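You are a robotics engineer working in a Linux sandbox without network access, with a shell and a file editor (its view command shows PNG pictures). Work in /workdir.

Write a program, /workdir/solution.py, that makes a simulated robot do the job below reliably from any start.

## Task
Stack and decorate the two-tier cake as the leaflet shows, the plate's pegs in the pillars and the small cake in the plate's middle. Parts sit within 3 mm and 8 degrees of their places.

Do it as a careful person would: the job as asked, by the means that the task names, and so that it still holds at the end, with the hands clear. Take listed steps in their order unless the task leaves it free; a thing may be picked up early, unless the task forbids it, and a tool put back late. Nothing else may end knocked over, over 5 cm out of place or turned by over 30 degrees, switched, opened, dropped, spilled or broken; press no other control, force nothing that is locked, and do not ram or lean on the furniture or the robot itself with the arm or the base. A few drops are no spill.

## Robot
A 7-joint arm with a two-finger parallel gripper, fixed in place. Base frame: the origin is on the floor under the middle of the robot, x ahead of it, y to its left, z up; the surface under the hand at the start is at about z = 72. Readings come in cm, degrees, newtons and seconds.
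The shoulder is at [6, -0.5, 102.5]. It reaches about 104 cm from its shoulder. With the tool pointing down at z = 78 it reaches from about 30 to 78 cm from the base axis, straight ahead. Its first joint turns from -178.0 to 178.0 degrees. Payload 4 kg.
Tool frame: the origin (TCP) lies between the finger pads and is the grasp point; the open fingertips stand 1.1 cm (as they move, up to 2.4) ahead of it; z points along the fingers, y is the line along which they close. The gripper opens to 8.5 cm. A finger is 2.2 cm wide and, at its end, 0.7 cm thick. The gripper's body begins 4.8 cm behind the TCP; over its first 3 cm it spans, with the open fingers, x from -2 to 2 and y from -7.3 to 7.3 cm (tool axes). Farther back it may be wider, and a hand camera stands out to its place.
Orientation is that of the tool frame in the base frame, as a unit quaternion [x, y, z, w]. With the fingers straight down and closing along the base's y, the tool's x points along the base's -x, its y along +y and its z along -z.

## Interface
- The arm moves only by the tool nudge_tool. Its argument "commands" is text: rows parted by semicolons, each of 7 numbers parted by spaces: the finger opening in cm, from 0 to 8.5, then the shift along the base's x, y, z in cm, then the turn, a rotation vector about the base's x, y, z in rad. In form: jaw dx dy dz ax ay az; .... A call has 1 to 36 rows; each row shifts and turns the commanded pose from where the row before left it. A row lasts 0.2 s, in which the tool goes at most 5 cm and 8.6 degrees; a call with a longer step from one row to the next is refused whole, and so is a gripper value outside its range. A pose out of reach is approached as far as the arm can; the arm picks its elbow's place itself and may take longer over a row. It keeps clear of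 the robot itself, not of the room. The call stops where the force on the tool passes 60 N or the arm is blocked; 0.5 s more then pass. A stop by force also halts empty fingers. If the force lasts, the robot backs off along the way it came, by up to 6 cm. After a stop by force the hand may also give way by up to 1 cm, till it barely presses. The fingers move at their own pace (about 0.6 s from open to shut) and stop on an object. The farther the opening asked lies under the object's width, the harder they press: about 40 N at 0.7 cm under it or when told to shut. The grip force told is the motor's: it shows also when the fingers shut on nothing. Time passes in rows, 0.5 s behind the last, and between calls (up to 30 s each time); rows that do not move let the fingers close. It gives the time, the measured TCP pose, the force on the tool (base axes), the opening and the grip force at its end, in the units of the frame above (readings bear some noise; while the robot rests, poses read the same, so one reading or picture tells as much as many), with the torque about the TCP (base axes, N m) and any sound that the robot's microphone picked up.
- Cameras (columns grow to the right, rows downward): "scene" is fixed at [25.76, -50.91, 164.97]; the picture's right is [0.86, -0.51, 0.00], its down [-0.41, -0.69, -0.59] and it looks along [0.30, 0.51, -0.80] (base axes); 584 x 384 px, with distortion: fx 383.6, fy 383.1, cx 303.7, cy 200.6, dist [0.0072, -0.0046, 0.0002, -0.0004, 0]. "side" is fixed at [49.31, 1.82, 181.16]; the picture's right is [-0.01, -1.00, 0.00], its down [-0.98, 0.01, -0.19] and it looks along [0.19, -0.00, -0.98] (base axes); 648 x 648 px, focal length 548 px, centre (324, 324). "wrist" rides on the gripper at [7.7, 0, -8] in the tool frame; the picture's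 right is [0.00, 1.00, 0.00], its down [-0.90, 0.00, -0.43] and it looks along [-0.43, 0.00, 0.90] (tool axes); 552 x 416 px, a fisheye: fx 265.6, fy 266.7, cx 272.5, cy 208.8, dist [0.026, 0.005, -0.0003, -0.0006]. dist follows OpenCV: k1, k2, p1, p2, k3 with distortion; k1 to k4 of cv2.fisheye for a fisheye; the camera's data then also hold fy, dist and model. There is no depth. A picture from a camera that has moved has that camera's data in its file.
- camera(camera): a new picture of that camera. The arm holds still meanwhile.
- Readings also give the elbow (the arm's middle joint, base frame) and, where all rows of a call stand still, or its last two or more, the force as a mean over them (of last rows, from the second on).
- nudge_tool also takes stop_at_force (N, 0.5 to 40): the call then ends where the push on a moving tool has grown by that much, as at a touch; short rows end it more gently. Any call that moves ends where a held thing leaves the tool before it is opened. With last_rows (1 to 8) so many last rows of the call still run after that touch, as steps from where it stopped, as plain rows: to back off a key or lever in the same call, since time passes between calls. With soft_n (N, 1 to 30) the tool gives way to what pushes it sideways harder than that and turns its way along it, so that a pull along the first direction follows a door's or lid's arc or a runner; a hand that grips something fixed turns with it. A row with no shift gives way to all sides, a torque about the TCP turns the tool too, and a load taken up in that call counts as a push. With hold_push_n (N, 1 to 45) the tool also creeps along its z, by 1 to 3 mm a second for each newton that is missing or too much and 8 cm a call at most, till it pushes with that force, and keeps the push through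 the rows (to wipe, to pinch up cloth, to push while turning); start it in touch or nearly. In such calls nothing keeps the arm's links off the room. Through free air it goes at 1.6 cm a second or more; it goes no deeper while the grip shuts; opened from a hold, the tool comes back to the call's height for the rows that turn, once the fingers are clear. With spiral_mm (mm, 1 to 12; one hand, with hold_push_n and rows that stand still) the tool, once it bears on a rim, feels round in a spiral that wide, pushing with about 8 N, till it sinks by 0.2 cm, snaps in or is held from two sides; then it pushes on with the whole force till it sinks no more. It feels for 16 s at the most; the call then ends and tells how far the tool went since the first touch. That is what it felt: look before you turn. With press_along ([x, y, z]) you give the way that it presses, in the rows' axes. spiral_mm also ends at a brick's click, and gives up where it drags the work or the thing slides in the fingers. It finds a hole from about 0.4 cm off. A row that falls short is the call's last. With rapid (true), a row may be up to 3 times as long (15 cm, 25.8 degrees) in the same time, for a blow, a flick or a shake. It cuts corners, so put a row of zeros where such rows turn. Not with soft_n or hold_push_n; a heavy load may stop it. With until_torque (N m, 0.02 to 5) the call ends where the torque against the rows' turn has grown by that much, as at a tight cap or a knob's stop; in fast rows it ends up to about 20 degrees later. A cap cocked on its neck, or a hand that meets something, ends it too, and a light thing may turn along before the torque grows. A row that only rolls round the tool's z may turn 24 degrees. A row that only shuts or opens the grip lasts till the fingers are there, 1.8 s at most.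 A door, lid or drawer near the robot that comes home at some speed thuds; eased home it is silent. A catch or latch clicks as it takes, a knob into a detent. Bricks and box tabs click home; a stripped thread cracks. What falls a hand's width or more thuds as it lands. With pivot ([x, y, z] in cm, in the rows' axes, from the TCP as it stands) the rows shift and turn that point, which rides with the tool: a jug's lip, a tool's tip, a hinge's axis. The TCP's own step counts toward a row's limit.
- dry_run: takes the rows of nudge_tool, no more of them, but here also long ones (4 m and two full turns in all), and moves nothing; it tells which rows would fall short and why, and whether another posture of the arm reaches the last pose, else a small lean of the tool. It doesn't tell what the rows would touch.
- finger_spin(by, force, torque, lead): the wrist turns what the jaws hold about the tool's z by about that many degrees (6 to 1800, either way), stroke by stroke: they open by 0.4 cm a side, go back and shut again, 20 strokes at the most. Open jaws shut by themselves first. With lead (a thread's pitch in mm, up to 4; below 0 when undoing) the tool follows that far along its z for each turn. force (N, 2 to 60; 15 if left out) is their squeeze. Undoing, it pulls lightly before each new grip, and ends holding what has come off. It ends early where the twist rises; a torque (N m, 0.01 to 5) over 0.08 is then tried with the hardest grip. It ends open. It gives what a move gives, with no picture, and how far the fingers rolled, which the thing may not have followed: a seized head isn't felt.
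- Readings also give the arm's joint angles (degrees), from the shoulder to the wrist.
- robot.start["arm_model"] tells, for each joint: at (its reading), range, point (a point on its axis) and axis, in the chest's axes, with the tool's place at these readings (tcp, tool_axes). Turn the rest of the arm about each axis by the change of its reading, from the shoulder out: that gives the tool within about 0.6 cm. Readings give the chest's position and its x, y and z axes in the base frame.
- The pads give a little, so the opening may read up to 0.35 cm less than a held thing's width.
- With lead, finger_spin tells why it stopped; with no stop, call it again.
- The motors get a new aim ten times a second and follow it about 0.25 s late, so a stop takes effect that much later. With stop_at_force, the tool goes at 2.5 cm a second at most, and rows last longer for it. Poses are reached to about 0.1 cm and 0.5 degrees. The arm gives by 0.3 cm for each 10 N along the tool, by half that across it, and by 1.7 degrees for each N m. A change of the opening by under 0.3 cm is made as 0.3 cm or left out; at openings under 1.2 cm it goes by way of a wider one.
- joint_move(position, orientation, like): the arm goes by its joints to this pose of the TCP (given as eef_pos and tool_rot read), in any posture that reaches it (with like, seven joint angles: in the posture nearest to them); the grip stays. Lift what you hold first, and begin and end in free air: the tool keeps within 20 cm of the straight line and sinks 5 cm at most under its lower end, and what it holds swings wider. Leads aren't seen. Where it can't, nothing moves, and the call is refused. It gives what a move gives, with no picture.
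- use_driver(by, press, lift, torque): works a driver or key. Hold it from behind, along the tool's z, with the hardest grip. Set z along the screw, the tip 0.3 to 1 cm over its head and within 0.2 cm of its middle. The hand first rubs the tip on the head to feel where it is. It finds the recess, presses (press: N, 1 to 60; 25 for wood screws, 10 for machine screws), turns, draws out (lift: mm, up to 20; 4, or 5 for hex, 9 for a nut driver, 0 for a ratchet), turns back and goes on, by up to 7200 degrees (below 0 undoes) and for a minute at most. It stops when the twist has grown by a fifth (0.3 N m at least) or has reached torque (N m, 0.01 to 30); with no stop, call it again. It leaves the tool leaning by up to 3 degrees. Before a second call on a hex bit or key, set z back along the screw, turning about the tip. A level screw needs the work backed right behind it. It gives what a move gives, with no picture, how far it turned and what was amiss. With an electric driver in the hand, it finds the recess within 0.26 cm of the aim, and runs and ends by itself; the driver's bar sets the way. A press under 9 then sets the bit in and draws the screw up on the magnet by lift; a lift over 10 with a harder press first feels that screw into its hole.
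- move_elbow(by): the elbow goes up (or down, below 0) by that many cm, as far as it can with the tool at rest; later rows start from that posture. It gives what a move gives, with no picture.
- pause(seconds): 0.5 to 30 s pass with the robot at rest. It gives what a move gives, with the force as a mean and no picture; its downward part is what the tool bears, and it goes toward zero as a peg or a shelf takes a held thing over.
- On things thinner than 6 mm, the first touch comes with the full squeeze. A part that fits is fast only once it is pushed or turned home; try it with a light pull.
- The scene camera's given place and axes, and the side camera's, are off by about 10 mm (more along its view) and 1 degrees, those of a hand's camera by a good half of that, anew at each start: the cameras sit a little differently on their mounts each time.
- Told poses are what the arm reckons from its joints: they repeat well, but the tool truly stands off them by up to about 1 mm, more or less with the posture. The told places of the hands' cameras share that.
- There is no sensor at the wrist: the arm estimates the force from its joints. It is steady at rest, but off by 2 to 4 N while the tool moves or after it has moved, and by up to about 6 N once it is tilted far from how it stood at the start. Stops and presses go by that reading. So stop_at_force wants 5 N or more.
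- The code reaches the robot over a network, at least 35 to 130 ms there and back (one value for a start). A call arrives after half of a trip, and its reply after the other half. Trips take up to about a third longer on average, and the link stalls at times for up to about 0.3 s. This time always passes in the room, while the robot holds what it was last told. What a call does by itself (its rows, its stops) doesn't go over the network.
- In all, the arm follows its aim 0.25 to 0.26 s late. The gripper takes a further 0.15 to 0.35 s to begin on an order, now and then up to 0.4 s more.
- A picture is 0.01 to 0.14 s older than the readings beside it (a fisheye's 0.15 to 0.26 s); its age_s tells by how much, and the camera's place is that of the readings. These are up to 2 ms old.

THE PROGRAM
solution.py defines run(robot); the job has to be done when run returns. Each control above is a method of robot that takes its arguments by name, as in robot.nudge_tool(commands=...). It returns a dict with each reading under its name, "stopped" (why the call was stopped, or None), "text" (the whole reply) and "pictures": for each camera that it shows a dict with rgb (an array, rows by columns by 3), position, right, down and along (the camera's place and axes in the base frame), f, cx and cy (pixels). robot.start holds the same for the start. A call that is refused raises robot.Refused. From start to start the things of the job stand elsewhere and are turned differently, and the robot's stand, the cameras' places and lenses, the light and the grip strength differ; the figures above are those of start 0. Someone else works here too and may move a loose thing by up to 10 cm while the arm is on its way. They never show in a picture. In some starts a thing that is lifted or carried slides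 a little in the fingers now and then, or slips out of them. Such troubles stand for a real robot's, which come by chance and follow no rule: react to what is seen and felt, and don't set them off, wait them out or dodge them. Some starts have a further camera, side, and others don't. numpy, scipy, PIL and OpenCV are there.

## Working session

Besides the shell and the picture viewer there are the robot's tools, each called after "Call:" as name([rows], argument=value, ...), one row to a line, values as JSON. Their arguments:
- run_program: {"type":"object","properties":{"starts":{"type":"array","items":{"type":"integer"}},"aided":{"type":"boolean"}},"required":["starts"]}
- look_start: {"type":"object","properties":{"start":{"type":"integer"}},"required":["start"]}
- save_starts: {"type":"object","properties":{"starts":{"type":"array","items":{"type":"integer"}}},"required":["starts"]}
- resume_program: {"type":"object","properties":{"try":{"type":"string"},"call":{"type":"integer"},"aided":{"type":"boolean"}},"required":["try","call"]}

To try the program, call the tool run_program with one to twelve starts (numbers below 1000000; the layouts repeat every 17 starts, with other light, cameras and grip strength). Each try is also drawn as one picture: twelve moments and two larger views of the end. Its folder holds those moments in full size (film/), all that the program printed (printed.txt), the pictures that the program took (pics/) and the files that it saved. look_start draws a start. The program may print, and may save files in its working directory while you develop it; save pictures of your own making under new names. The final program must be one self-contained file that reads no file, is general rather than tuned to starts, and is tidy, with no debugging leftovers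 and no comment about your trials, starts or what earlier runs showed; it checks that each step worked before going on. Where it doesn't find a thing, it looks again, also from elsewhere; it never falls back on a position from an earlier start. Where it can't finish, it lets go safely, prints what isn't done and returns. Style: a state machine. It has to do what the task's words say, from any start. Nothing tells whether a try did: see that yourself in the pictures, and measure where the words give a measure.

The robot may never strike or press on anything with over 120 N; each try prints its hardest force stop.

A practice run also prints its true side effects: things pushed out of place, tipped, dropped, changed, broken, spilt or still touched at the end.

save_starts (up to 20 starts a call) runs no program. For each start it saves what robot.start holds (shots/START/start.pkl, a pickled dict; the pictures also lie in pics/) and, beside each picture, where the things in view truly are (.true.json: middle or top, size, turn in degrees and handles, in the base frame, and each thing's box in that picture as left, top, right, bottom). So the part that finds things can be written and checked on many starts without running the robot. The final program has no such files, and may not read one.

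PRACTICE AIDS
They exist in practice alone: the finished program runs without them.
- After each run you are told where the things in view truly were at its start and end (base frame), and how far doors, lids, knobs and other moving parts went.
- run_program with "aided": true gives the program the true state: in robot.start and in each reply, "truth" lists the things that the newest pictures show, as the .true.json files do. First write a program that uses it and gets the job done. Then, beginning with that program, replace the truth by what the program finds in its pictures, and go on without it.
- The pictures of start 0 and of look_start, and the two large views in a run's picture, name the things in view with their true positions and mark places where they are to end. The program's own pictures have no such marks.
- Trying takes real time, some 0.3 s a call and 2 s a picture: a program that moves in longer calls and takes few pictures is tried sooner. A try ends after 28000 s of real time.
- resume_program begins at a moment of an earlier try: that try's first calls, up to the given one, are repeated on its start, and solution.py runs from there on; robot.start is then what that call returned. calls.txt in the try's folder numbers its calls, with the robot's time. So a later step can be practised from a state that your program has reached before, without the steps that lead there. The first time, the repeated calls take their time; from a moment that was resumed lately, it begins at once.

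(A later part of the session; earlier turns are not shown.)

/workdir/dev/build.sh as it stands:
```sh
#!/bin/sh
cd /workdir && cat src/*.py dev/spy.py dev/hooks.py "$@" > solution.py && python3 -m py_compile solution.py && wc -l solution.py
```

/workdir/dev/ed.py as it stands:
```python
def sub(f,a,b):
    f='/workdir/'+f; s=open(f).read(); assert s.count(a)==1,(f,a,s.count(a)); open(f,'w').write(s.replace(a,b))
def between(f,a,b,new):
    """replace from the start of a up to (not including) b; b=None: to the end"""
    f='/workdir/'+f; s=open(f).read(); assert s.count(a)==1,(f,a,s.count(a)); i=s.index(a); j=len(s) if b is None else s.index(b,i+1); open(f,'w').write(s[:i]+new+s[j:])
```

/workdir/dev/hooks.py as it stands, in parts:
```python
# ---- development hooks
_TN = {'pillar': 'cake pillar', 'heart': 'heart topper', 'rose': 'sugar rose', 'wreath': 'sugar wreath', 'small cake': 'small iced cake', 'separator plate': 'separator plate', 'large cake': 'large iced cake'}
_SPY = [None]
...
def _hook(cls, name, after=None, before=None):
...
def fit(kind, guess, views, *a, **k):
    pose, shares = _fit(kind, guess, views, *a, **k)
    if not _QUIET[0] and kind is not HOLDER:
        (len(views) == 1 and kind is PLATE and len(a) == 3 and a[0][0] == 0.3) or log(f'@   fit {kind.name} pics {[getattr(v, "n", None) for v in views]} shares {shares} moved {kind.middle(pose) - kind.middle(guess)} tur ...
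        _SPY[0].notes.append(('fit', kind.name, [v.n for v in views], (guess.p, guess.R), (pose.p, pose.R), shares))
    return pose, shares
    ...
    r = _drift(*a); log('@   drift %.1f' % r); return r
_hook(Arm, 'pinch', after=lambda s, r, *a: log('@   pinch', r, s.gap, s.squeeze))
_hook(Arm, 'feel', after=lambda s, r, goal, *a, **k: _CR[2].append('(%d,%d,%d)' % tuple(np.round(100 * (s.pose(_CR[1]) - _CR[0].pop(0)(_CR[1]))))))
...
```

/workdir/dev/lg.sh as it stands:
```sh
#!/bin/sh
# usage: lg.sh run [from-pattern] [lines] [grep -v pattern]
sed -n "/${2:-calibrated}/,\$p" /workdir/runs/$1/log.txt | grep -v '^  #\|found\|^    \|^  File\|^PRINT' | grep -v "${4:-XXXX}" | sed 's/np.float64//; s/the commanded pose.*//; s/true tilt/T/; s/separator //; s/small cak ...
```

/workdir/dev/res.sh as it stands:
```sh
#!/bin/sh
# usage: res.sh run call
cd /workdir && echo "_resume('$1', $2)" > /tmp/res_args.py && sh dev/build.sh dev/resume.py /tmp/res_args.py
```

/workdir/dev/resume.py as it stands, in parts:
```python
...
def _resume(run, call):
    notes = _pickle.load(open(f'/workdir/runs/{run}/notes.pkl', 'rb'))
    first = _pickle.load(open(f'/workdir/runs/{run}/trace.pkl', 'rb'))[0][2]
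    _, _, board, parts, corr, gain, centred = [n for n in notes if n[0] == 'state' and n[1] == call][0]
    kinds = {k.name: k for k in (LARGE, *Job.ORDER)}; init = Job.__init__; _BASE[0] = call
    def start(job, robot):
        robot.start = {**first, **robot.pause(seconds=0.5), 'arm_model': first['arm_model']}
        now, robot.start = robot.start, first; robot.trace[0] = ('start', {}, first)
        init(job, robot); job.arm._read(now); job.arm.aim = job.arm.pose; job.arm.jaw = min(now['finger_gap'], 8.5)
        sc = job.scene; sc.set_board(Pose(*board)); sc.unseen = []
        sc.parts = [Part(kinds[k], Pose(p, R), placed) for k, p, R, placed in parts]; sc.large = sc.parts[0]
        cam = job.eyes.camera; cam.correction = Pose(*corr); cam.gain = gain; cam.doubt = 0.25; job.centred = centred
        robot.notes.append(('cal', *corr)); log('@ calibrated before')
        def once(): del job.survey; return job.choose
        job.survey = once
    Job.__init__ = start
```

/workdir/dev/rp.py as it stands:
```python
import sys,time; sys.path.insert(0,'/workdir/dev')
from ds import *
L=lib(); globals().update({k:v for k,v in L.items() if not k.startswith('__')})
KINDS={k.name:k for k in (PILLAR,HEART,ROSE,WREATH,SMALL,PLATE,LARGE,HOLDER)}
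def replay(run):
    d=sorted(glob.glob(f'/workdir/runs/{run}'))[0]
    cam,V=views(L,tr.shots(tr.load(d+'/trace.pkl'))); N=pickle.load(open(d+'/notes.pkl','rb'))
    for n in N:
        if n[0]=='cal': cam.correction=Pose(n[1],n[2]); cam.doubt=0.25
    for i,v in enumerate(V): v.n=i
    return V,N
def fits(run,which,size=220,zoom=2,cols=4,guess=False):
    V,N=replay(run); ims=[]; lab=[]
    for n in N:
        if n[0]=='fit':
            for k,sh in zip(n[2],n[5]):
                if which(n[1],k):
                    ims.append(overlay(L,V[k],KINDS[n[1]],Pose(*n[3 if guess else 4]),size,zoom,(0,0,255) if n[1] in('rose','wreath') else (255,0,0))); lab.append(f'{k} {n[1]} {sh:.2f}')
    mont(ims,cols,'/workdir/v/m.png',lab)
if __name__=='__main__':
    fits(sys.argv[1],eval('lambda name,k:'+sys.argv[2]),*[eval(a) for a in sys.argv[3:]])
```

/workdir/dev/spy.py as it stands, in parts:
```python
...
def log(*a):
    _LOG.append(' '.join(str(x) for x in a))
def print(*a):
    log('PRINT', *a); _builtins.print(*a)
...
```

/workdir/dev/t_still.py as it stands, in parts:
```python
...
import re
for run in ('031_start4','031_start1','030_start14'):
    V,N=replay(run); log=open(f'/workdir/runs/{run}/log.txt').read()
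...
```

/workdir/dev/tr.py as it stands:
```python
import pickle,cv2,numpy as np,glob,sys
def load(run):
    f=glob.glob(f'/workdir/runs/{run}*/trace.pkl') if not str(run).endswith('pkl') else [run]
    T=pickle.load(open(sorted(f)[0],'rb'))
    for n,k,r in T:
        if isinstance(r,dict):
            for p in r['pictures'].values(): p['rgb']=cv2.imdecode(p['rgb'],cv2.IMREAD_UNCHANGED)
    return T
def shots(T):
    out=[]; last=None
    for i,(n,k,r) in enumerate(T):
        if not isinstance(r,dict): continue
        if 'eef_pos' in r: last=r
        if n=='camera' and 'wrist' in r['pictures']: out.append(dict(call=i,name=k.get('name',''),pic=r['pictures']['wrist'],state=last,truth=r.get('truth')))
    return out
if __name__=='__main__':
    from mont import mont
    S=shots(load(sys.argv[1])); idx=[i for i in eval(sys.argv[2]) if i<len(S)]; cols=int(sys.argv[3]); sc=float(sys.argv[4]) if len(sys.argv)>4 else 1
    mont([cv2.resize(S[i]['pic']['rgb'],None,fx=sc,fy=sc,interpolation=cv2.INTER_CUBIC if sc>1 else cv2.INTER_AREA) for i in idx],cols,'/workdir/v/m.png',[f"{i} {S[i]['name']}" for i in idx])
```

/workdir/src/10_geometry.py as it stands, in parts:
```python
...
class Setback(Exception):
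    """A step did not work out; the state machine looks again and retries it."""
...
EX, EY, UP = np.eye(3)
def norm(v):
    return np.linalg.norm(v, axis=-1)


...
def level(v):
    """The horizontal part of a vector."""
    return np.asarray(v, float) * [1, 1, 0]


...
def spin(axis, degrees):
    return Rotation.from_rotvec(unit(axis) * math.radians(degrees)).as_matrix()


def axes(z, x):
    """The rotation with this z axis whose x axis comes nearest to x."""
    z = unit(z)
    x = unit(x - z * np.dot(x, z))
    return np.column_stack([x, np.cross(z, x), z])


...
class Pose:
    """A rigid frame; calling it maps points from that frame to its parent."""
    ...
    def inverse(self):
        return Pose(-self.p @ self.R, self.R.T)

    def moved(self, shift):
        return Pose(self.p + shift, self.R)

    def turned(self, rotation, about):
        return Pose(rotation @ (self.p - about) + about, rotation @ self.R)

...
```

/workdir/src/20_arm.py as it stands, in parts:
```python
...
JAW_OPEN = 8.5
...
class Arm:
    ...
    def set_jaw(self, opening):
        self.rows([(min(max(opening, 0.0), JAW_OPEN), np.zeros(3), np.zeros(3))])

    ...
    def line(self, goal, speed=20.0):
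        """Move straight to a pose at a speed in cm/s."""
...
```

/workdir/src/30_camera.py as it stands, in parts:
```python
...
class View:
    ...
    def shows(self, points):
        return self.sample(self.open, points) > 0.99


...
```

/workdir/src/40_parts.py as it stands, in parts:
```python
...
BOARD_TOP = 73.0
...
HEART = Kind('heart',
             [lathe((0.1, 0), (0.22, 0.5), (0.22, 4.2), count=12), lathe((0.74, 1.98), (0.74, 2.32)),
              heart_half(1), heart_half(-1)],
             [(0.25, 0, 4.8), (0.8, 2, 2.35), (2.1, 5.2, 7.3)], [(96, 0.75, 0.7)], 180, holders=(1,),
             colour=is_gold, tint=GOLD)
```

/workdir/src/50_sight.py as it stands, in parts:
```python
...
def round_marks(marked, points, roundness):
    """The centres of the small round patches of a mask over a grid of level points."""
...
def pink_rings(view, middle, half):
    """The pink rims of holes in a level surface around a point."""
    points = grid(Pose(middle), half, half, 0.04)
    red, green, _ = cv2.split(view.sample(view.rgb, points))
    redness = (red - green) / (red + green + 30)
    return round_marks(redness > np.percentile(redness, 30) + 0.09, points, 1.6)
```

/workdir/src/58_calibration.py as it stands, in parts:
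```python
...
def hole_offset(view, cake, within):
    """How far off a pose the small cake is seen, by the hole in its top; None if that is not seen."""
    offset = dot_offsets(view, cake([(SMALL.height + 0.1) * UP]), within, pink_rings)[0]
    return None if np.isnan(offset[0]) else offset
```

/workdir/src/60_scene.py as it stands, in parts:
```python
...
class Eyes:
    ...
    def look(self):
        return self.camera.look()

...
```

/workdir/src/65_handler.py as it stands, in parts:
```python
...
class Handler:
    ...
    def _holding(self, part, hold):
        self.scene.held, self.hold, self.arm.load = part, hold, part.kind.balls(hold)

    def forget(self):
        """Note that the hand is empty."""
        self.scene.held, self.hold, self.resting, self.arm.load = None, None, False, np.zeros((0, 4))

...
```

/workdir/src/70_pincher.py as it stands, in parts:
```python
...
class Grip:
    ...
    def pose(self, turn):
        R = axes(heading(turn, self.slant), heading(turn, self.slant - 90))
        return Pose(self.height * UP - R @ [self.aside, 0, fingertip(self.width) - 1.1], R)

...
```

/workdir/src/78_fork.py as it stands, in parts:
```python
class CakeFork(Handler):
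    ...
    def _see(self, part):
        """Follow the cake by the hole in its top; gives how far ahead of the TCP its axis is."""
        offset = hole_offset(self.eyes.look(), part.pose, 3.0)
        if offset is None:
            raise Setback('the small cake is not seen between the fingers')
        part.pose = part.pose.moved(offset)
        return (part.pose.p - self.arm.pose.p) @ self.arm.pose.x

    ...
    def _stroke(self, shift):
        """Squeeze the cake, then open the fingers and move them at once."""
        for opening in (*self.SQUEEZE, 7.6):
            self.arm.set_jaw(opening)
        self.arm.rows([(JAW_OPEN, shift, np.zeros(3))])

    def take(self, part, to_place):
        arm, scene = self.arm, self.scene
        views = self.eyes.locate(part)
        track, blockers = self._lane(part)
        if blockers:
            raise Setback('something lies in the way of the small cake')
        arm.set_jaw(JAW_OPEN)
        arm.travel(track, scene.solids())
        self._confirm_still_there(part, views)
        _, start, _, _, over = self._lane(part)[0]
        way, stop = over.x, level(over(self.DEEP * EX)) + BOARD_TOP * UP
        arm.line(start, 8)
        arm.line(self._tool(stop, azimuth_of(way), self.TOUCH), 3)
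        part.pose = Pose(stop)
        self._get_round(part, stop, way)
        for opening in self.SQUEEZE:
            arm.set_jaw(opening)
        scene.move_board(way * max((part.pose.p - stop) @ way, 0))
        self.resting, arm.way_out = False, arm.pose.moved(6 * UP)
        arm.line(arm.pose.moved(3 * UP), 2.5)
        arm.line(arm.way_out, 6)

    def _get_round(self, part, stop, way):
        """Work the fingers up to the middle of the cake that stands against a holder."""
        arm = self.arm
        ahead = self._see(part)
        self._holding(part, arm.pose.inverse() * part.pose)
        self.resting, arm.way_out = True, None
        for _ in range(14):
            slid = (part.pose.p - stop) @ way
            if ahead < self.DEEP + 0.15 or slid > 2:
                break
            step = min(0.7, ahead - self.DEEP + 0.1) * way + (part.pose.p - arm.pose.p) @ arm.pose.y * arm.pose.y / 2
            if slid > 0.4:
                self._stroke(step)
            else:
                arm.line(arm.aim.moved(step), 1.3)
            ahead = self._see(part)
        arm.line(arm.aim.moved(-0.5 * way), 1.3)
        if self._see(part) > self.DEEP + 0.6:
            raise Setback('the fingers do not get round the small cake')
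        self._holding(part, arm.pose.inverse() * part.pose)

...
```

```bash
cd /workdir; sh dev/lg.sh 032_start1 "== take small" 70 "hold\|dots" | cut -c1-150
```

```text
== take small [39.93 -37.85 75.74] call 433 pic 63
fit small pics [63, 64] shares [0.93 0.99] moved [-0.02 0. -0.08] turn 1.5 at [39.9 -37.85 75.66] tilt 1 err [0. -0.05 0.06] T 0 yaw 95.0
fit small pics [63, 64, 65] shares [0.93 0.99 0.88] moved [0.01 -0. -0.02] turn 0.8 at [39.92 -37.85 75.63] tilt 1 err [0.02 -0.05 0.03] T 0 yaw 95.0
SETBACK the small is not seen between the fingers
== recover small [48.24 -25.63 75.65] call 452 pic 67
== survey small [48.24 -25.63 75.65] call 453 pic 67
fit large cake pics [69, 70, 72, 71] shares [0.48 0.64 0.45 0.4] moved [-0.05 0.05 0.2] turn 0.1 at [51.4 -5.19 77.08] tilt 0 err [-0.1 0.01 0.28] T 0
== choose at 478
== take small [41.09 -36.29 75.73] call 479 pic 73
fit small pics [73, 74] shares [0.99 0.84] moved [0.02 -0. -0.07] turn 1.2 at [41.11 -36.29 75.66] tilt 0 err [0.01 0.01 0.06] T 0 yaw 101.0
fit small pics [73, 74, 75] shares [0.99 0.82 0.89] moved [-0.01 -0.01 -0.01] turn 0.4 at [41.1 -36.3 75.64] tilt 0 err [0. -0. 0.04] T 0 yaw 101.0
SETBACK the small is not seen between the fingers
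== recover small [48.28 -25.62 75.65] call 496 pic 77
== survey small [48.28 -25.62 75.65] call 497 pic 77
fit large cake pics [80, 79, 77, 78] shares [0.51 0.75 0.41 0.38] moved [0.03 0.01 0.22] turn 0.1 at [51.48 -5.23 77.1] tilt 0 err [-0.02 -0.03 0.3] T
== choose at 522
== take small [42.65 -32.75 75.66] call 523 pic 83
fit small pics [83, 84] shares [0.99 0.96] moved [0.01 -0.02 -0.03] turn 0.9 at [42.66 -32.77 75.63] tilt 1 err [-0.04 0.03 0.03] T 0 yaw 88.0
fit small pics [83, 84, 85] shares [0.99 0.97 1.] moved [-0.01 0.01 -0.01] turn 0.6 at [42.65 -32.77 75.64] tilt 1 err [-0.05 0.03 0.04] T 0 yaw 88.0
SETBACK the small is not seen between the fingers
== recover small [48.05 -25.47 75.65] call 540 pic 87
== survey small [48.05 -25.47 75.65] call 541 pic 87
fit large cake pics [90, 89, 87, 88] shares [0.5 0.67 0.42 0.49] moved [0.01 -0.01 0.31] turn 0.1 at [51.46 -5.25 77.18] tilt 0 err [-0.04 -0.05 0.38]
== choose at 566
== take small [46.83 -27.18 75.67] call 567 pic 93
fit small pics [93, 94] shares [0.98 0.98] moved [-0. -0.01 -0.03] turn 1.0 at [46.83 -27.19 75.64] tilt 0 err [0.03 0.01 0.04] T 0 yaw 89.0
fit small pics [93, 94, 95] shares [0.98 0.98 1.] moved [0. 0.01 -0.01] turn 0.3 at [46.83 -27.19 75.64] tilt 0 err [0.03 0.01 0.04] T 0 yaw 89.0
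SETBACK the small is not seen between the fingers
== recover small [48.09 -25.48 75.65] call 584 pic 97
== survey small [48.09 -25.48 75.65] call 585 pic 97
fit large cake pics [99, 100, 102, 101] shares [0.48 0.63 0.41 0.42] moved [-0.03 0.05 0.24] turn 0.1 at [51.42 -5.18 77.12] tilt 0 err [-0.08 0.02 0.
== choose at 610
== take small [48.03 -25.51 75.65] call 611 pic 103
fit small pics [103, 104] shares [0.99 0.96] moved [0.01 -0.03 0.01] turn 0.6 at [48.04 -25.54 75.66] tilt 0 err [-0.06 -0.04 0.06] T 0 yaw 89.0
fit small pics [103, 104, 105] shares [0.99 0.96 1.] moved [0. 0. -0.] turn 0.4 at [48.04 -25.54 75.65] tilt 0 err [-0.06 -0.04 0.05] T 0 yaw 89.0
SETBACK the small is not seen between the fingers
== recover small [48.08 -25.5 75.65] call 628 pic 107
== survey small [48.08 -25.5 75.65] call 629 pic 107
fit large cake pics [110, 109, 107, 108] shares [0.52 0.74 0.5 0.39] moved [0.02 -0.01 0.24] turn 0.1 at [51.47 -5.25 77.12] tilt 0 err [-0.03 -0.05 0
== choose at 653
== take small [48.02 -25.44 75.68] call 654 pic 113
fit small pics [113, 114] shares [0.99 0.95] moved [0.01 0. -0.03] turn 0.9 at [48.03 -25.44 75.65] tilt 1 err [-0.07 -0.04 0.05] T 0 yaw 89.0
fit small pics [113, 114, 115] shares [0.98 0.96 1.] moved [0.01 0.01 0.] turn 0.5 at [48.04 -25.44 75.65] tilt 0 err [-0.06 -0.04 0.05] T 0 yaw 89.0
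SETBACK the small is not seen between the fingers
== recover small [48.01 -25.47 75.65] call 671 pic 117
== survey small [48.01 -25.47 75.65] call 672 pic 117
fit large cake pics [119, 120, 118, 117] shares [0.67 0.51 0.49 0.41] moved [0.01 -0.02 0.33] turn 0.1 at [51.46 -5.26 77.21] tilt 0 err [-0.04 -0.06 
== choose at 697
== take small [48.03 -25.41 75.65] call 698 pic 123
fit small pics [123, 124] shares [0.99 0.95] moved [-0. -0.01 -0.] turn 1.1 at [48.03 -25.42 75.65] tilt 1 err [0.03 -0.02 0.05] T 0 yaw 89.0
fit small pics [123, 124, 125] shares [0.99 0.94 1.] moved [-0.01 -0.01 -0.] turn 0.8 at [48.02 -25.43 75.65] tilt 1 err [0.02 -0.03 0.05] T 0 yaw 89.
SETBACK the small is not seen between the fingers
== recover small [48.02 -25.43 75.65] call 715 pic 127
== survey small [48.02 -25.43 75.65] call 716 pic 127
fit large cake pics [129, 130, 132, 131] shares [0.48 0.63 0.47 0.42] moved [-0.02 0.07 0.23] turn 0.1 at [51.43 -5.17 77.11] tilt 0 err [-0.07 0.03 0
== choose at 741
== take small [47.97 -25.36 75.67] call 742 pic 133
fit small pics [133, 134] shares [0.98 0.92] moved [0.02 0. -0.01] turn 0.8 at [47.99 -25.36 75.66] tilt 1 err [-0.01 0.04 0.06] T 0 yaw 89.0
fit small pics [133, 134, 135] shares [0.99 0.91 1.] moved [0.02 -0.02 0.01] turn 0.3 at [48.01 -25.38 75.66] tilt 0 err [0.01 0.02 0.06] T 0 yaw 89.0
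SETBACK the small is not seen between the fingers
== recover small [47.97 -25.42 75.65] call 759 pic 137
== survey small [47.97 -25.42 75.65] call 760 pic 137
fit large cake pics [140, 139, 137, 138] shares [0.52 0.75 0.5 0.41] moved [0.03 -0.02 0.24] turn 0.1 at [51.48 -5.26 77.11] tilt 0 err [-0.02 -0.06 0
== choose at 785
== take small [48. -25.35 75.68] call 786 pic 143
fit small pics [143, 144] shares [0.99 0.93] moved [0. -0.01 -0.04] turn 0.8 at [48. -25.36 75.65] tilt 1 err [-0. 0.04 0.05] T 0 yaw 89.0
fit small pics [143, 144, 145] shares [0.98 0.96 1.] moved [0.02 0. -0.] turn 0.5 at [48.02 -25.36 75.65] tilt 0 err [0.02 0.04 0.05] T 0 yaw 89.0
SETBACK the small is not seen between the fingers
== recover small [47.97 -25.44 75.65] call 803 pic 147
== survey small [47.97 -25.44 75.65] call 804 pic 147
```

```bash
cd /workdir && sh dev/lg.sh 032_start4 "== take small" 170 "hold\|dots\|drift\|choose\|fit plate\|fit wreath\|== release" | cut -c1-150
```

```text
== take small [52.68 -24.13 75.75] call 425 pic 61
fit small pics [61, 62] shares [1. 0.85] moved [-0.03 -0. -0.03] turn 0.8 at [52.65 -24.13 75.71] tilt 1 err [0.05 -0.03 0.11] T 0 yaw 60.0
fit small pics [61, 62, 63] shares [0.99 0.84 1.] moved [-0. 0. 0.05] turn 0.8 at [52.65 -24.13 75.7] tilt 1 err [0.05 -0.03 0.1] T 0 yaw 60.0
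see ahead 3.05 gap 8.51/0.3 [-1.4 -0.1 0.3] at [57.89 -18.2 75.65] tilt 0 err [-0.01 0. 0.05] T 0 yaw 65.0
see ahead 2.97 gap 8.55/1.7 [-3.8 -4.7 0.9] at [58.2 -17.97 75.65] tilt 0 err [-0. -0.07 -0.05] T 0 yaw 65.0
see ahead 2.69 gap 8.55/2.0 [-2.7 -5.2 -0.7] at [58.57 -17.87 75.65] tilt 0 err [0.07 -0.17 -0.05] T 1 yaw 66.0
stroke 0.7
see ahead 1.44 gap 8.55/1.1 [-1.2 -2.2 -1.] at [58.31 -17.91 75.65] tilt 0 err [0.01 -0.01 0.05] T 0 yaw 69.0
stroke 0.7
see ahead 0.81 gap 8.55/1.1 [-1.7 -3.7 0.1] at [58.37 -17.87 75.65] tilt 0 err [0.07 -0.07 -0.05] T 0 yaw 69.0
stroke 0.41
see ahead 0.17 gap 8.55/0.0 [-0.7 -0.9 -1.2] at [58.22 -18. 75.65] tilt 0 err [0.02 -0.1 0.05] T 0 yaw 69.0
see ahead 0.17 gap 8.55/0.5 [-0.8 -1.4 -1.1] at [58. -18.41 75.65] tilt 0 err [-0. -0.11 0.05] T 0 yaw 69.0
== measure small [58. -18.41 75.65] call 473 pic 71
see ahead 0.35 gap 8.09/3.3 [1.2 -0.5 -3.2] at [58.1 -18.27 81.73] tilt 0 err [0.1 0.03 0.13] T 0 yaw 69.0
== put small [58.1 -18.27 81.73] call 475 pic 72
glide 3 0.1 [64.72 1.81 93.77] z [-0. 0. -1.] x [0.71 0.71 0.] q [2. 43. 0. 63. -0. 74. 44.]
see ahead 0.40 gap 8.09/3.0 [0.1 -1.2 -2.] at [65.02 2.09 92.9] tilt 0 err [0.12 0.09 0.1] T 0 yaw 65.0
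see ahead 0.31 gap 8.55/0.4 [-0.7 1.4 2.5] at [65.01 2.02 89.93] tilt 0 err [0.11 0.02 0.13] T 0 yaw 65.0
stroke 3.0
see ahead 0.35 gap 8.55/0.6 [0.7 -1.5 -1.7] at [63.21 0.35 89.93] tilt 0 err [0.11 0.05 0.13] T 0 yaw 65.0
stroke 3.0
see ahead 2.50 gap 8.55/0.3 [0.8 -0.3 0.5] at [64.79 1.79 89.93] tilt 0 err [0.09 -0.01 0.13] T 0 yaw 68.0
stroke 3.0
see ahead 4.77 gap 8.51/0.0 [-0.7 -1. -0.7] at [64.72 2.04 89.93] tilt 0 err [0.02 0.04 0.13] T 0 yaw 68.0
== check small [64.72 2.04 89.93] call 518 pic 77
fit plate pics [77] shares [1.] moved [0.03 0.16 -0.01] turn 0.0 at [64.91 2.31 86.52] tilt 0 err [0.01 0.01 0.12] T 0 yaw 95.0
top tier miss [0.22 0.28] at [64.69 2.04 89.93] tilt 0 err [-0.01 0.04 0.13] T 0 yaw 68.0 []
== survey small [64.69 2.04 89.93] call 522 pic 78
fit large cake pics [80, 81, 82, 83] shares [0.66 0.54 0.38 0.48] moved [0.12 0.11 0.27] turn 0.1 at [65.07 2.44 77.19] tilt 0 err [0.07 0.04 0.39] T 
== centre small [64.69 2.04 89.93] call 552 pic 84
fit plate pics [84] shares [0.99] moved [0.03 -0.02 -0.01] turn 0.0 at [64.93 2.29 86.52] tilt 0 err [0.03 -0.01 0.12] T 0 yaw 95.0
top tier miss [0.22 0.27] at [64.71 2.02 89.93] tilt 0 err [0.01 0.02 0.13] T 0 yaw 68.0 []
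push to [64.93 2.29 87.28] 51
creep left 0.16 (1,-5,7) (7,4,14) [-0.1 -2.6 0.4] None
fit plate pics [85] shares [1.] moved [0.11 0.12 -0.01] turn 0.0 at [65.05 2.42 86.53] tilt 0 err [0.05 0.02 0.13] T 0 yaw 94.0
top tier miss [-0.03 0.05] at [65.08 2.37 89.93] tilt 0 err [-0.02 -0.03 0.13] T 0 yaw 67.0 []
== take wreath [70.93 -31.96 73.67] call 570 pic 86
plan wreath [70.92 -32. 73.6] True (0.8, 90, 7.1, (0.78))
creep left 0.04 (-1,0,4) (-3,-2,-3) (0,-3,-2) [-0.9 -0.6 1.6] None
pinch True 5.54 16.9
== measure wreath [70.9 -31.98 73.6] call 591 pic 89
== put wreath [70.9 -31.98 73.6] call 595 pic 90
creep left 0.06 (-4,-3,2) (-1,-5,-2) (-2,-6,-1) [0.7 -1.1 1.9] None
== check wreath [65.08 2.37 93.18] call 611 pic 92
== centre wreath [65.07 2.33 93.18] call 619 pic 94
fit plate pics [94] shares [1.] moved [-0. 0.02 -0.02] turn 0.0 at [65.04 2.44 86.52] tilt 0 err [0.04 0.04 0.12] T 0 yaw 94.0
top tier miss [-0.02 0.05] at [65.06 2.38 89.93] tilt 0 err [-0.04 -0.02 0.13] T 0 yaw 67.0 [array([-0. , -0.03])]
== take heart [69.01 -12.83 73.84] call 625 pic 95
fit heart pics [95, 96] shares [0.8 0.79] moved [0.01 -0.03 -0.04] turn 1.4 at [69.02 -12.87 73.81] tilt 96 err [0.02 0.03 0.11] T 96 yaw 39.0
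plan heart [69.03 -12.86 73.75] True None
plan heart [69.03 -12.86 73.75] False (2.2, -6, 3.1, (1.6))
fit heart pics [95, 96, 97] shares [0.81 0.78 0.97] moved [-0.02 0. 0.08] turn 1.8 at [69.01 -12.86 73.83] tilt 95 err [0.01 0.04 0.13] T 96 yaw 39.0
creep left 0.10 (2,-7,4) (-8,-3,-10) (4,-3,8) [-0.6 -1.3 1.4] None
pinch True 1.58 19.2
== measure heart [69.01 -12.85 73.75] call 652 pic 98
fit heart pics [98] shares [0.89] moved [-0.1 0.05 -0.03] turn 1.8 at [73.84 -21. 79.99] tilt 96 err [-0.06 0.1 0.09] T 96 yaw 39.0
== put heart [69.01 -12.85 73.75] call 656 pic 99
== park heart [69.01 -12.85 73.75] call 656 pic 99
creep left 0.11 (2,10,6) (-3,-1,-10) [0.4 -1.4 1.6] None
== survey heart [58.97 29.07 73.75] call 667 pic 99
fit large cake pics [102, 101, 99, 103] shares [0.48 0.77 0.42 0.45] moved [0.01 -0.08 0.25] turn 0.0 at [65.09 2.38 77.18] tilt 0 err [0.09 -0.02 0.3
== centre heart [58.97 29.07 73.75] call 693 pic 105
fit plate pics [105] shares [1.] moved [-0.01 0. -0.01] turn 0.0 at [65.03 2.44 86.52] tilt 0 err [0.03 0.04 0.12] T 0 yaw 94.0
top tier miss [-0.02 0.07] at [65.05 2.37 89.93] tilt 0 err [-0.05 -0.03 0.13] T 0 yaw 67.0 [array([-0.01, -0.01])]
== take heart [59.01 29.07 73.89] call 697 pic 106
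fit heart pics [106, 107] shares [0.97 0.75] moved [0.01 -0.02 -0.09] turn 8.9 at [59.02 29.05 73.8] tilt 96 err [0.02 -0.05 0.1] T 96 yaw 91.0
plan heart [59.02 29.04 73.75] True (6.25, 5, 5.7, (3.02))
fit heart pics [106, 107, 108] shares [0.97 0.87 0.84] moved [0.02 0.01 0.17] turn 9.0 at [59.04 29.05 73.92] tilt 94 err [0.04 -0.05 0.22] T 96 yaw 9
NOT flat at [59.04 29.05 73.92] tilt 94 err [0.04 -0.05 0.22] T 96 yaw 91.0
creep left 0.05 (3,-9,1) (0,3,-1) (0,3,4) [-0.4 -1.2 0.6] None
pinch False 3.17 0.0
SETBACK the fingers missed the heart
== recover heart [59.04 29.05 73.92] call 721 pic 109
== survey heart [59.04 29.05 73.92] call 722 pic 109
fit large cake pics [111, 112, 109, 113] shares [0.92 0.42 0.41 0.37] moved [0.02 -0.03 0.26] turn 0.0 at [65.08 2.43 77.18] tilt 0 err [0.08 0.03 0.3
== take heart [58.95 29.38 73.88] call 748 pic 115
fit heart pics [115, 116] shares [0.97 0.77] moved [-0.03 -0.04 -0.05] turn 7.5 at [58.91 29.34 73.83] tilt 96 err [0.01 -0.06 0.13] T 96 yaw 95.0
plan heart [58.91 29.32 73.75] True (6.25, 5, 5.7, (3.09))
fit heart pics [115, 116, 117] shares [0.97 0.86 0.8] moved [0.02 0.02 0.15] turn 7.0 at [58.92 29.34 73.9] tilt 94 err [0.02 -0.06 0.2] T 96 yaw 95.0
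creep left 0.07 (-6,-14,-13) (-2,7,0) (3,-6,3) [0.6 -0.4 2.] None
pinch False 3.07 0.3
SETBACK the fingers missed the heart
== recover heart [58.89 29.33 73.75] call 772 pic 118
== survey heart [58.89 29.33 73.75] call 773 pic 118
fit large cake pics [120, 121, 122, 123] shares [0.67 0.63 0.36 0.48] moved [0.01 -0.01 0.27] turn 0.1 at [65.07 2.44 77.19] tilt 0 err [0.07 0.04 0.3
== take heart [58.85 29.54 73.87] call 801 pic 124
fit heart pics [124, 125] shares [0.97 0.79] moved [0.02 -0.03 -0.07] turn 6.1 at [58.87 29.52 73.8] tilt 96 err [-0.03 -0.08 0.1] T 96 yaw 100.0
plan heart [58.88 29.51 73.75] True (6.25, 5, 5.7, (3.07))
fit heart pics [124, 125, 126] shares [0.97 0.8 0.76] moved [-0.02 0.02 0.06] turn 0.6 at [58.86 29.52 73.81] tilt 96 err [-0.04 -0.08 0.11] T 96 yaw 
creep left 0.08 (-6,5,-10) (-2,-5,3) (5,-5,-1) [-0.6 -0.8 2.1] None
pinch True 4.16 20.9
== measure heart [58.86 29.51 73.75] call 824 pic 127
fit heart pics [127] shares [0.88] moved [-0.13 -0.02 -0.03] turn 2.7 at [63.85 23.5 80.01] tilt 97 err [-0.15 -0.1 0.01] T 96 yaw 99.0
== put heart [58.86 29.51 73.75] call 828 pic 128
creep left 0.04 (7,5,2) (1,-2,2) (0,-3,-3) (-5,2,-3) (0,-1,-9) (2,-2,3) [-2.5 -0.2 2.2] None
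== check heart [65.05 2.37 94.23] call 848 pic 130
fit heart pics [130, 131] shares [0.66 0.54] moved [0.07 -0.03 -0.02] turn 1.4 at [65.12 2.34 94.22] tilt 1 err [0.02 -0.06 0.02] T 0 yaw 4.0
== centre heart [65.12 2.34 94.23] call 858 pic 132
fit plate pics [132] shares [1.] moved [0.05 -0.02 -0.03] turn 0.0 at [65.08 2.41 86.5] tilt 0 err [0.08 0.01 0.1] T 0 yaw 94.0
top tier miss [-0.03 0.06] at [65.11 2.35 89.93] tilt 0 err [0.01 -0.05 0.13] T 0 yaw 67.0 [array([-0.01, -0.01])]
== finish heart [65.18 2.33 94.23] call 862 pic 133
u 45.324421505 calls 867 pics 134
```

```bash
cd /workdir && python3 dev/tr.py 032_start1 "[65,66,76,86,96,106]" 3 0.7; grep -n "^  #4[45][0-9] " runs/032_start1/log.txt | cut -c1-220 | sed -n '5,13p'; grep -n "^  #62[0-9] " runs/032_start1/log.txt | cut -c1-220
```

```text
528:  #444 joint t=682.3 p=[37.07, -41.96, 83.61] gap=8.52/0.1 F=[-1.6, -0.8, 1.3] 
529:  #445 nudge t=683.1 p=[37.09, -41.99, 83.58] gap=8.52/0.0 F=[-1.0, -0.3, 0.5] 
530:  #447 camera 65
532:  #448 nudge t=685.9 p=[37.08, -42.01, 76.61] gap=8.52/0.1 F=[-0.9, -1.0, 2.3] 
533:  #449 nudge t=692.1 p=[46.35, -28.3, 76.54] gap=8.56/0.5 F=[-2.9, -2.5, -0.5] 
534:  #451 camera 66
538:  #452 nudge t=698.4 p=[36.85, -42.1, 83.55] gap=8.52/0.1 F=[-0.7, 1.2, 0.5] 
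540:  #453 joint t=700.2 p=[31.57, -36.07, 97.59] gap=8.52/0.0 F=[-1.6, 0.0, 0.0] 
541:  #454 joint t=707.1 p=[49.28, 19.92, 97.57] gap=8.52/0.0 F=[0.2, -2.3, -0.6] 
712:  #620 joint t=948.0 p=[45.13, -29.6, 83.6] gap=8.52/0.1 F=[0.1, 0.2, 0.1] 
713:  #621 nudge t=948.8 p=[45.05, -29.54, 83.6] gap=8.52/0.0 F=[-1.0, 0.5, 0.5] 
714:  #623 camera 105
716:  #624 nudge t=951.6 p=[45.07, -29.58, 76.57] gap=8.52/0.0 F=[-1.3, -0.3, 1.9] 
717:  #625 nudge t=953.0 p=[46.18, -28.01, 76.62] gap=8.52/0.0 F=[-0.7, -2.7, -0.9] 
718:  #627 camera 106
722:  #628 nudge t=956.8 p=[45.03, -29.49, 83.57] gap=8.52/0.0 F=[0.2, -0.4, -0.1] 
724:  #629 joint t=958.7 p=[45.08, -29.53, 97.65] gap=8.52/0.1 F=[-0.3, -1.9, -0.3] 
```

View /workdir/v/m.png

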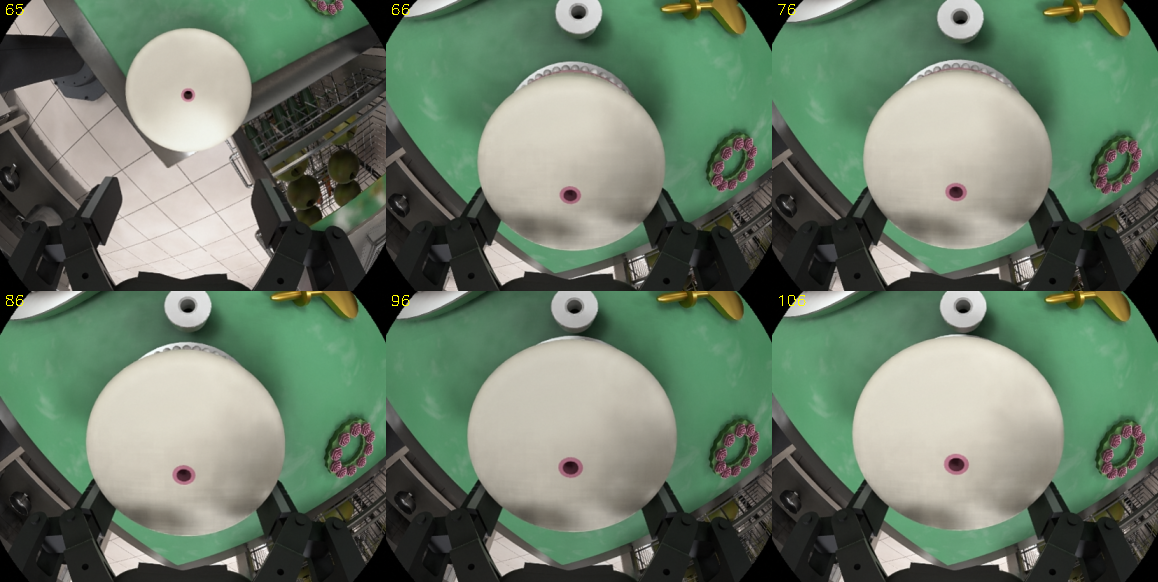

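```bash
cd /workdir && cat > /tmp/e.py <<'E'
import sys; sys.path.insert(0,'/workdir/dev')
from ed import *
sub('src/50_sight.py','''    redness = (red - green) / (red + green + 30)
    return round_marks(redness > np.percentile(redness, 30) + 0.09, points, 1.6)''','''    return round_marks(red - green > 0.12 * (red + green + 30), points, 1.6)''')
f='src/78_fork.py'
sub(f,'''        arm = self.arm
        ahead = self._see(part)
        self._holding(part, arm.pose.inverse() * part.pose)
        self.resting, arm.way_out = True, None
''','''        arm = self.arm
        arm.way_out = arm.pose.moved(7 * UP - 2 * way)
        ahead = self._see(part)
        self._holding(part, arm.pose.inverse() * part.pose)
        self.resting, arm.way_out = True, None
''')
sub(f,'''        arm.set_jaw(JAW_OPEN)
        ahead = self._see(part)
        for _ in range(10):
''','''        arm.set_jaw(JAW_OPEN)
        ahead = self._see(part) if hole_offset(self.eyes.look(), part.pose, 3.0) is not None else self.TOUCH + 0.1
        for _ in range(10):
''')
sub('dev/hooks.py',"_hook(Arm, 'pinch', after=lambda s, r, *a: log('@   pinch', r, s.gap, s.squeeze))","_hook(Arm, 'pinch', after=lambda s, r, *a: (r or s.robot.camera(camera='wrist'), log('@   pinch', r, s.gap, s.squeeze, s.pose.p, s.force, r or _SPY[0].npic - 1)))")
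E
python3 /tmp/e.py; cat > dev/t_ring.py <<'E'
from rp import *
for run in ('030_start14','032_start1','032_start4'):
    V,N=replay(run); T=tr.shots(tr.load(f'/workdir/runs/{run}/trace.pkl')); out=[]
    for k,v in enumerate(V):
        t={x['name']:x for x in T[k]['truth']}
        if 'small iced cake' in t:
            c=np.array(t['small iced cake']['centre'])
            if norm(v.pose.p-c)<21 and v.shows(c+[0,0,2.7]) and v.pose.p[2]>c[2]+6:
                o=hole_offset(v,Pose(c-[0,0,2.6]),1.0 if k>88 and run!='032_start1' else 3); out.append(f'{k}:'+('-' if o is None else '%.2f'%norm(o)))
    print(run,' '.join(out))
E
cd dev; python3 t_ring.py; cd ..; grep "choose at" runs/032_start4/log.txt | tail -6; sh dev/res.sh 032_start4 $(grep "choose at" runs/032_start4/log.txt | tail -5 | head -1 | cut -d' ' -f5)
```

```text
030_start14 13:0.02 16:0.06 65:0.03 66:0.04 67:0.01 68:0.08 69:0.08 70:0.09 71:0.12 72:0.23 73:0.19 74:0.17 75:0.18 76:0.18 77:0.15 78:0.13 79:0.15 80:0.09 81:0.04 82:0.08 83:0.04 84:0.06 85:0.07 86:0.05 87:0.08 88:0.05 89:0.08 90:0.07 91:0.07 96:0.11 97:0.06 104:- 105:0.05 106:0.06 107:0.04 111:0.08 121:0.43 123:0.20
032_start1 63:0.05 64:0.05 65:0.06 66:0.06 73:0.01 74:0.04 75:0.01 76:0.05 83:0.05 84:0.09 85:0.06 86:0.05 93:0.04 94:0.04 95:0.06 96:0.06 103:0.09 104:0.08 105:0.06 106:0.06 113:0.09 114:0.10 115:0.06 116:0.06 123:0.03 124:0.06 125:0.05 126:0.06 133:0.05 134:0.03 135:0.03 136:0.05 143:0.03 144:0.03 145:0.06 146:0.03 153:0.05 154:0.01 155:0.02 156:0.00
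032_start4 61:0.07 62:0.06 63:0.06 64:0.01 65:0.05 66:0.15 67:0.03 68:0.16 69:0.10 70:0.10 71:0.05 72:0.10 73:0.07 74:0.04 75:0.07 76:0.02 77:0.03 81:0.03 84:0.01 85:0.02 90:- 91:0.11 92:0.06 93:0.04 94:0.04 102:0.07 105:0.07 112:0.08 121:0.04 129:- 130:- 131:- 132:0.16
@ == choose at 692
@ == choose at 696
@ == choose at 747
@ == choose at 800
@ == choose at 857
@ == choose at 861
2226 solution.py
```

```bash
cd /workdir && cat > /tmp/e.py <<'E'
import sys; sys.path.insert(0,'/workdir/dev')
from ed import *
f='src/78_fork.py'
sub(f,'''        ahead = self._see(part) if hole_offset(self.eyes.look(), part.pose, 3.0) is not None else self.TOUCH + 0.1
        for _ in range(10):
            if ahead > self.TOUCH:
                break
            arm.line(arm.aim.moved(np.clip((home - part.pose.p) @ way + 0.5, 0, 3) * way), 1.5)
            self._stroke(-3 * way)
            ahead = self._see(part)
        else:
            raise Setback('the fingers do not come off the small cake')
        self.forget()
        arm.way_out = arm.aim.moved(min(ahead - self.CLEAR, 0) * way + 4 * UP)
''','''        for _ in range(10):
            try:
                if self._see(part) > self.TOUCH:
                    break
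            except Setback:
                break
            arm.line(arm.aim.moved(np.clip((home - part.pose.p) @ way + 0.5, 0, 3) * way), 1.5)
            self._stroke(-3 * way)
        else:
            raise Setback('the fingers do not come off the small cake')
        self.forget()
        arm.way_out = arm.aim.moved(-2 * way + 4 * UP)
''')
E
python3 /tmp/e.py; sh dev/res.sh 032_start4 696
```

```text
2227 solution.py
```

Call:
resume_program(try="032_start4", call=696, aided=true)

```text
start 4: the program ran to its end; ended at 1195 s after 173 calls; force stops 0; side effects: none; picture: runs/033_start4/film.png
truly, at the start (base frame, cm): large iced cake middle [64.9, 2.2, 76.8], turned 95.0 degrees; cake pillar middle [64.6, 15.9, 74.1], turned 74.0 degrees; cake pillar middle [67.9, 21.6, 74.1], turned -25.0 degrees; cake pillar middle [71.6, 21.5, 77.2], turned -89.0 degrees; cake pillar middle [47.2, 0.9, 74.1], turned 178.0 degrees; sugar rose middle [52.0, -12.4, 75.3], turned -89.0 degrees; separator plate middle [54.7, 31.0, 73.7], turned 114.0 degrees; small iced cake middle [52.6, -24.1, 75.6], turned 60.0 degrees; sugar wreath middle [70.8, -32.1, 73.6], turned 119.0 degrees; heart topper middle [68.9, -13.0, 73.7], turned 39.0 degrees; green prep board middle [62.4, 1.8, 73.6], turned -89.0 degrees
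truly, at the end (base frame, cm): large iced cake middle [65.0, 2.4, 76.8], turned 95.0 degrees; cake pillar middle [61.3, 5.5, 82.7], turned 87.0 degrees; cake pillar middle [61.9, -1.3, 82.7], turned 98.0 degrees; cake pillar middle [68.1, 6.0, 82.7], turned -129.0 degrees; cake pillar middle [68.7, -0.8, 82.7], turned 163.0 degrees; sugar rose middle [65.0, 2.4, 81.0], turned -91.0 degrees; separator plate middle [65.0, 2.4, 86.4], turned 94.0 degrees; small iced cake middle [65.1, 2.3, 89.8], turned 67.0 degrees; sugar wreath middle [65.1, 2.3, 93.1], turned 143.0 degrees; heart topper middle [65.1, 2.4, 94.2], turned 5.0 degrees; two-tier cake leaflet middle [98.0, 13.4, 100.6], turned -88.0 degrees; green prep board middle [62.5, 2.1, 73.6], turned -89.0 degrees
truly, parts that move: pasta roller crank turns from 0 (shut) to 360 (open) degrees: -0 at the start, -0 to -0 on the way, -0 at the end; pasta roller front roll turns from 0 (shut) to 360 (open) degrees: 0 at the start, 0 to 0 on the way, 0 at the end; pasta roller back roll turns from 0 (shut) to 360 (open) degrees: -0 at the start, -0 to -0 on the way, -0 at the end; cooking apple basket slides from 0 (shut) to 250 (open) mm: 0 at the start, 0 to 0 on the way, 0 at the end
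Setback: the fingers missed the heart.
Setback: the fingers missed the heart.
The cake is stacked and decorated.
```

```bash
cd /workdir && sh dev/lg.sh 033_start4 calibrated 200 | grep "pinch\|plan"; python3 dev/tr.py 033_start4 "[0,1,2,3,13,23]" 3 0.8
```

```text
plan heart [59.02 29.04 73.75] True (6.25, 5, 5.7, (2.99))
pinch False 3.17 1.2 [61.41 28.89 75.92] [1.5 -0.5 4.2] 3
plan heart [58.91 29.28 73.75] True (6.25, 5, 5.7, (3.08))
pinch False 3.07 0.7 [61.32 29.22 75.92] [0.1 -1.1 2.3] 13
plan heart [58.8 29.51 73.75] True (6.25, 5, 5.7, (3.0))
pinch True 4.16 20.8 [61.22 30.04 75.63] [0.5 -0.1 0.4] True
```

View /workdir/v/m.png

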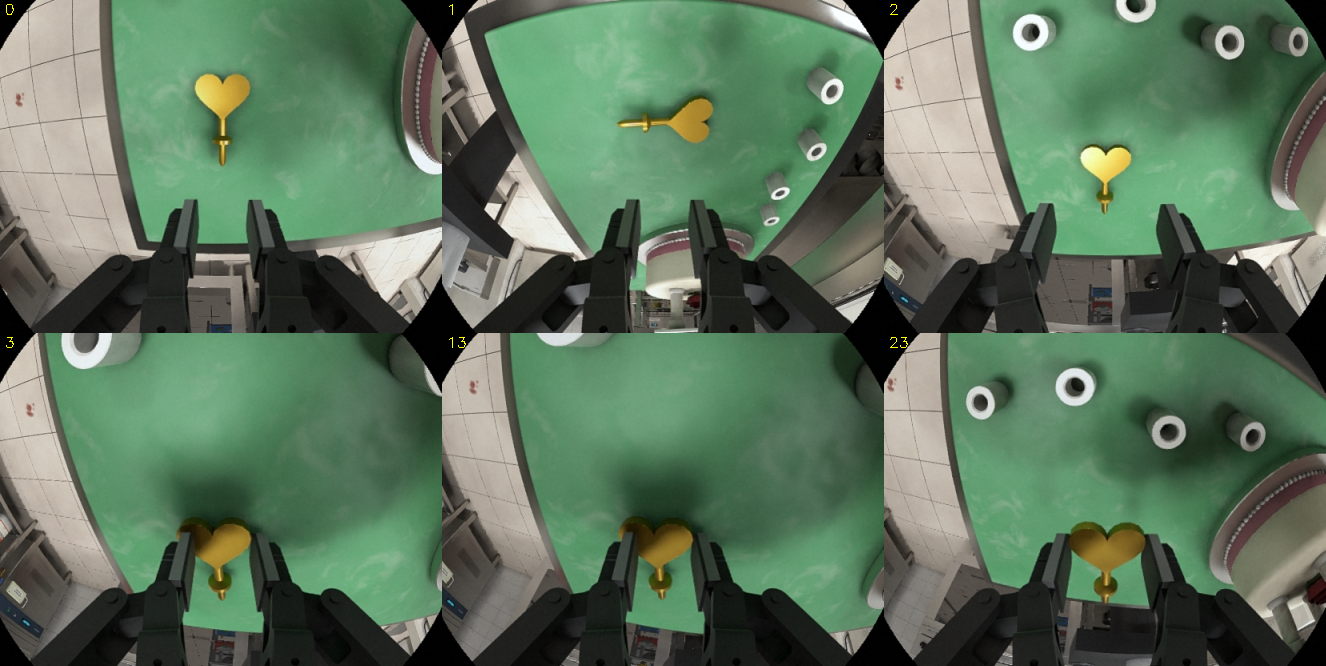

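```bash
cd /workdir && cat > /tmp/e.py <<'E'
import sys; sys.path.insert(0,'/workdir/dev')
from ed import *
between('src/55_search.py','            flat = pose.turned(spin(np.cross','def overhang','''            R = spin(np.cross(UP, pose.z), rest - tilt) @ pose.R
            if kind is HEART and rest:
                R = axes(R[:, 2], np.cross(UP, pose.z) * (np.cross(UP, pose.z) @ pose.x))
            flat = Pose(level(middle) + (BOARD_TOP + height) * UP - R[:, 2] * kind.height / 2, R)
            flat, shares = fit(kind, flat, views, np.array([0.3, 0.3, 0.001, 0.001, 0.001, 5]), reaches=(4, 2.5))
            if shares.mean() > fit(kind, pose, views, np.full(6, 0.001), reaches=(2.5,))[1].mean() - 0.2:
                return flat
    return pose


''')
E
python3 /tmp/e.py; sh dev/build.sh
```

```text
2210 solution.py
```

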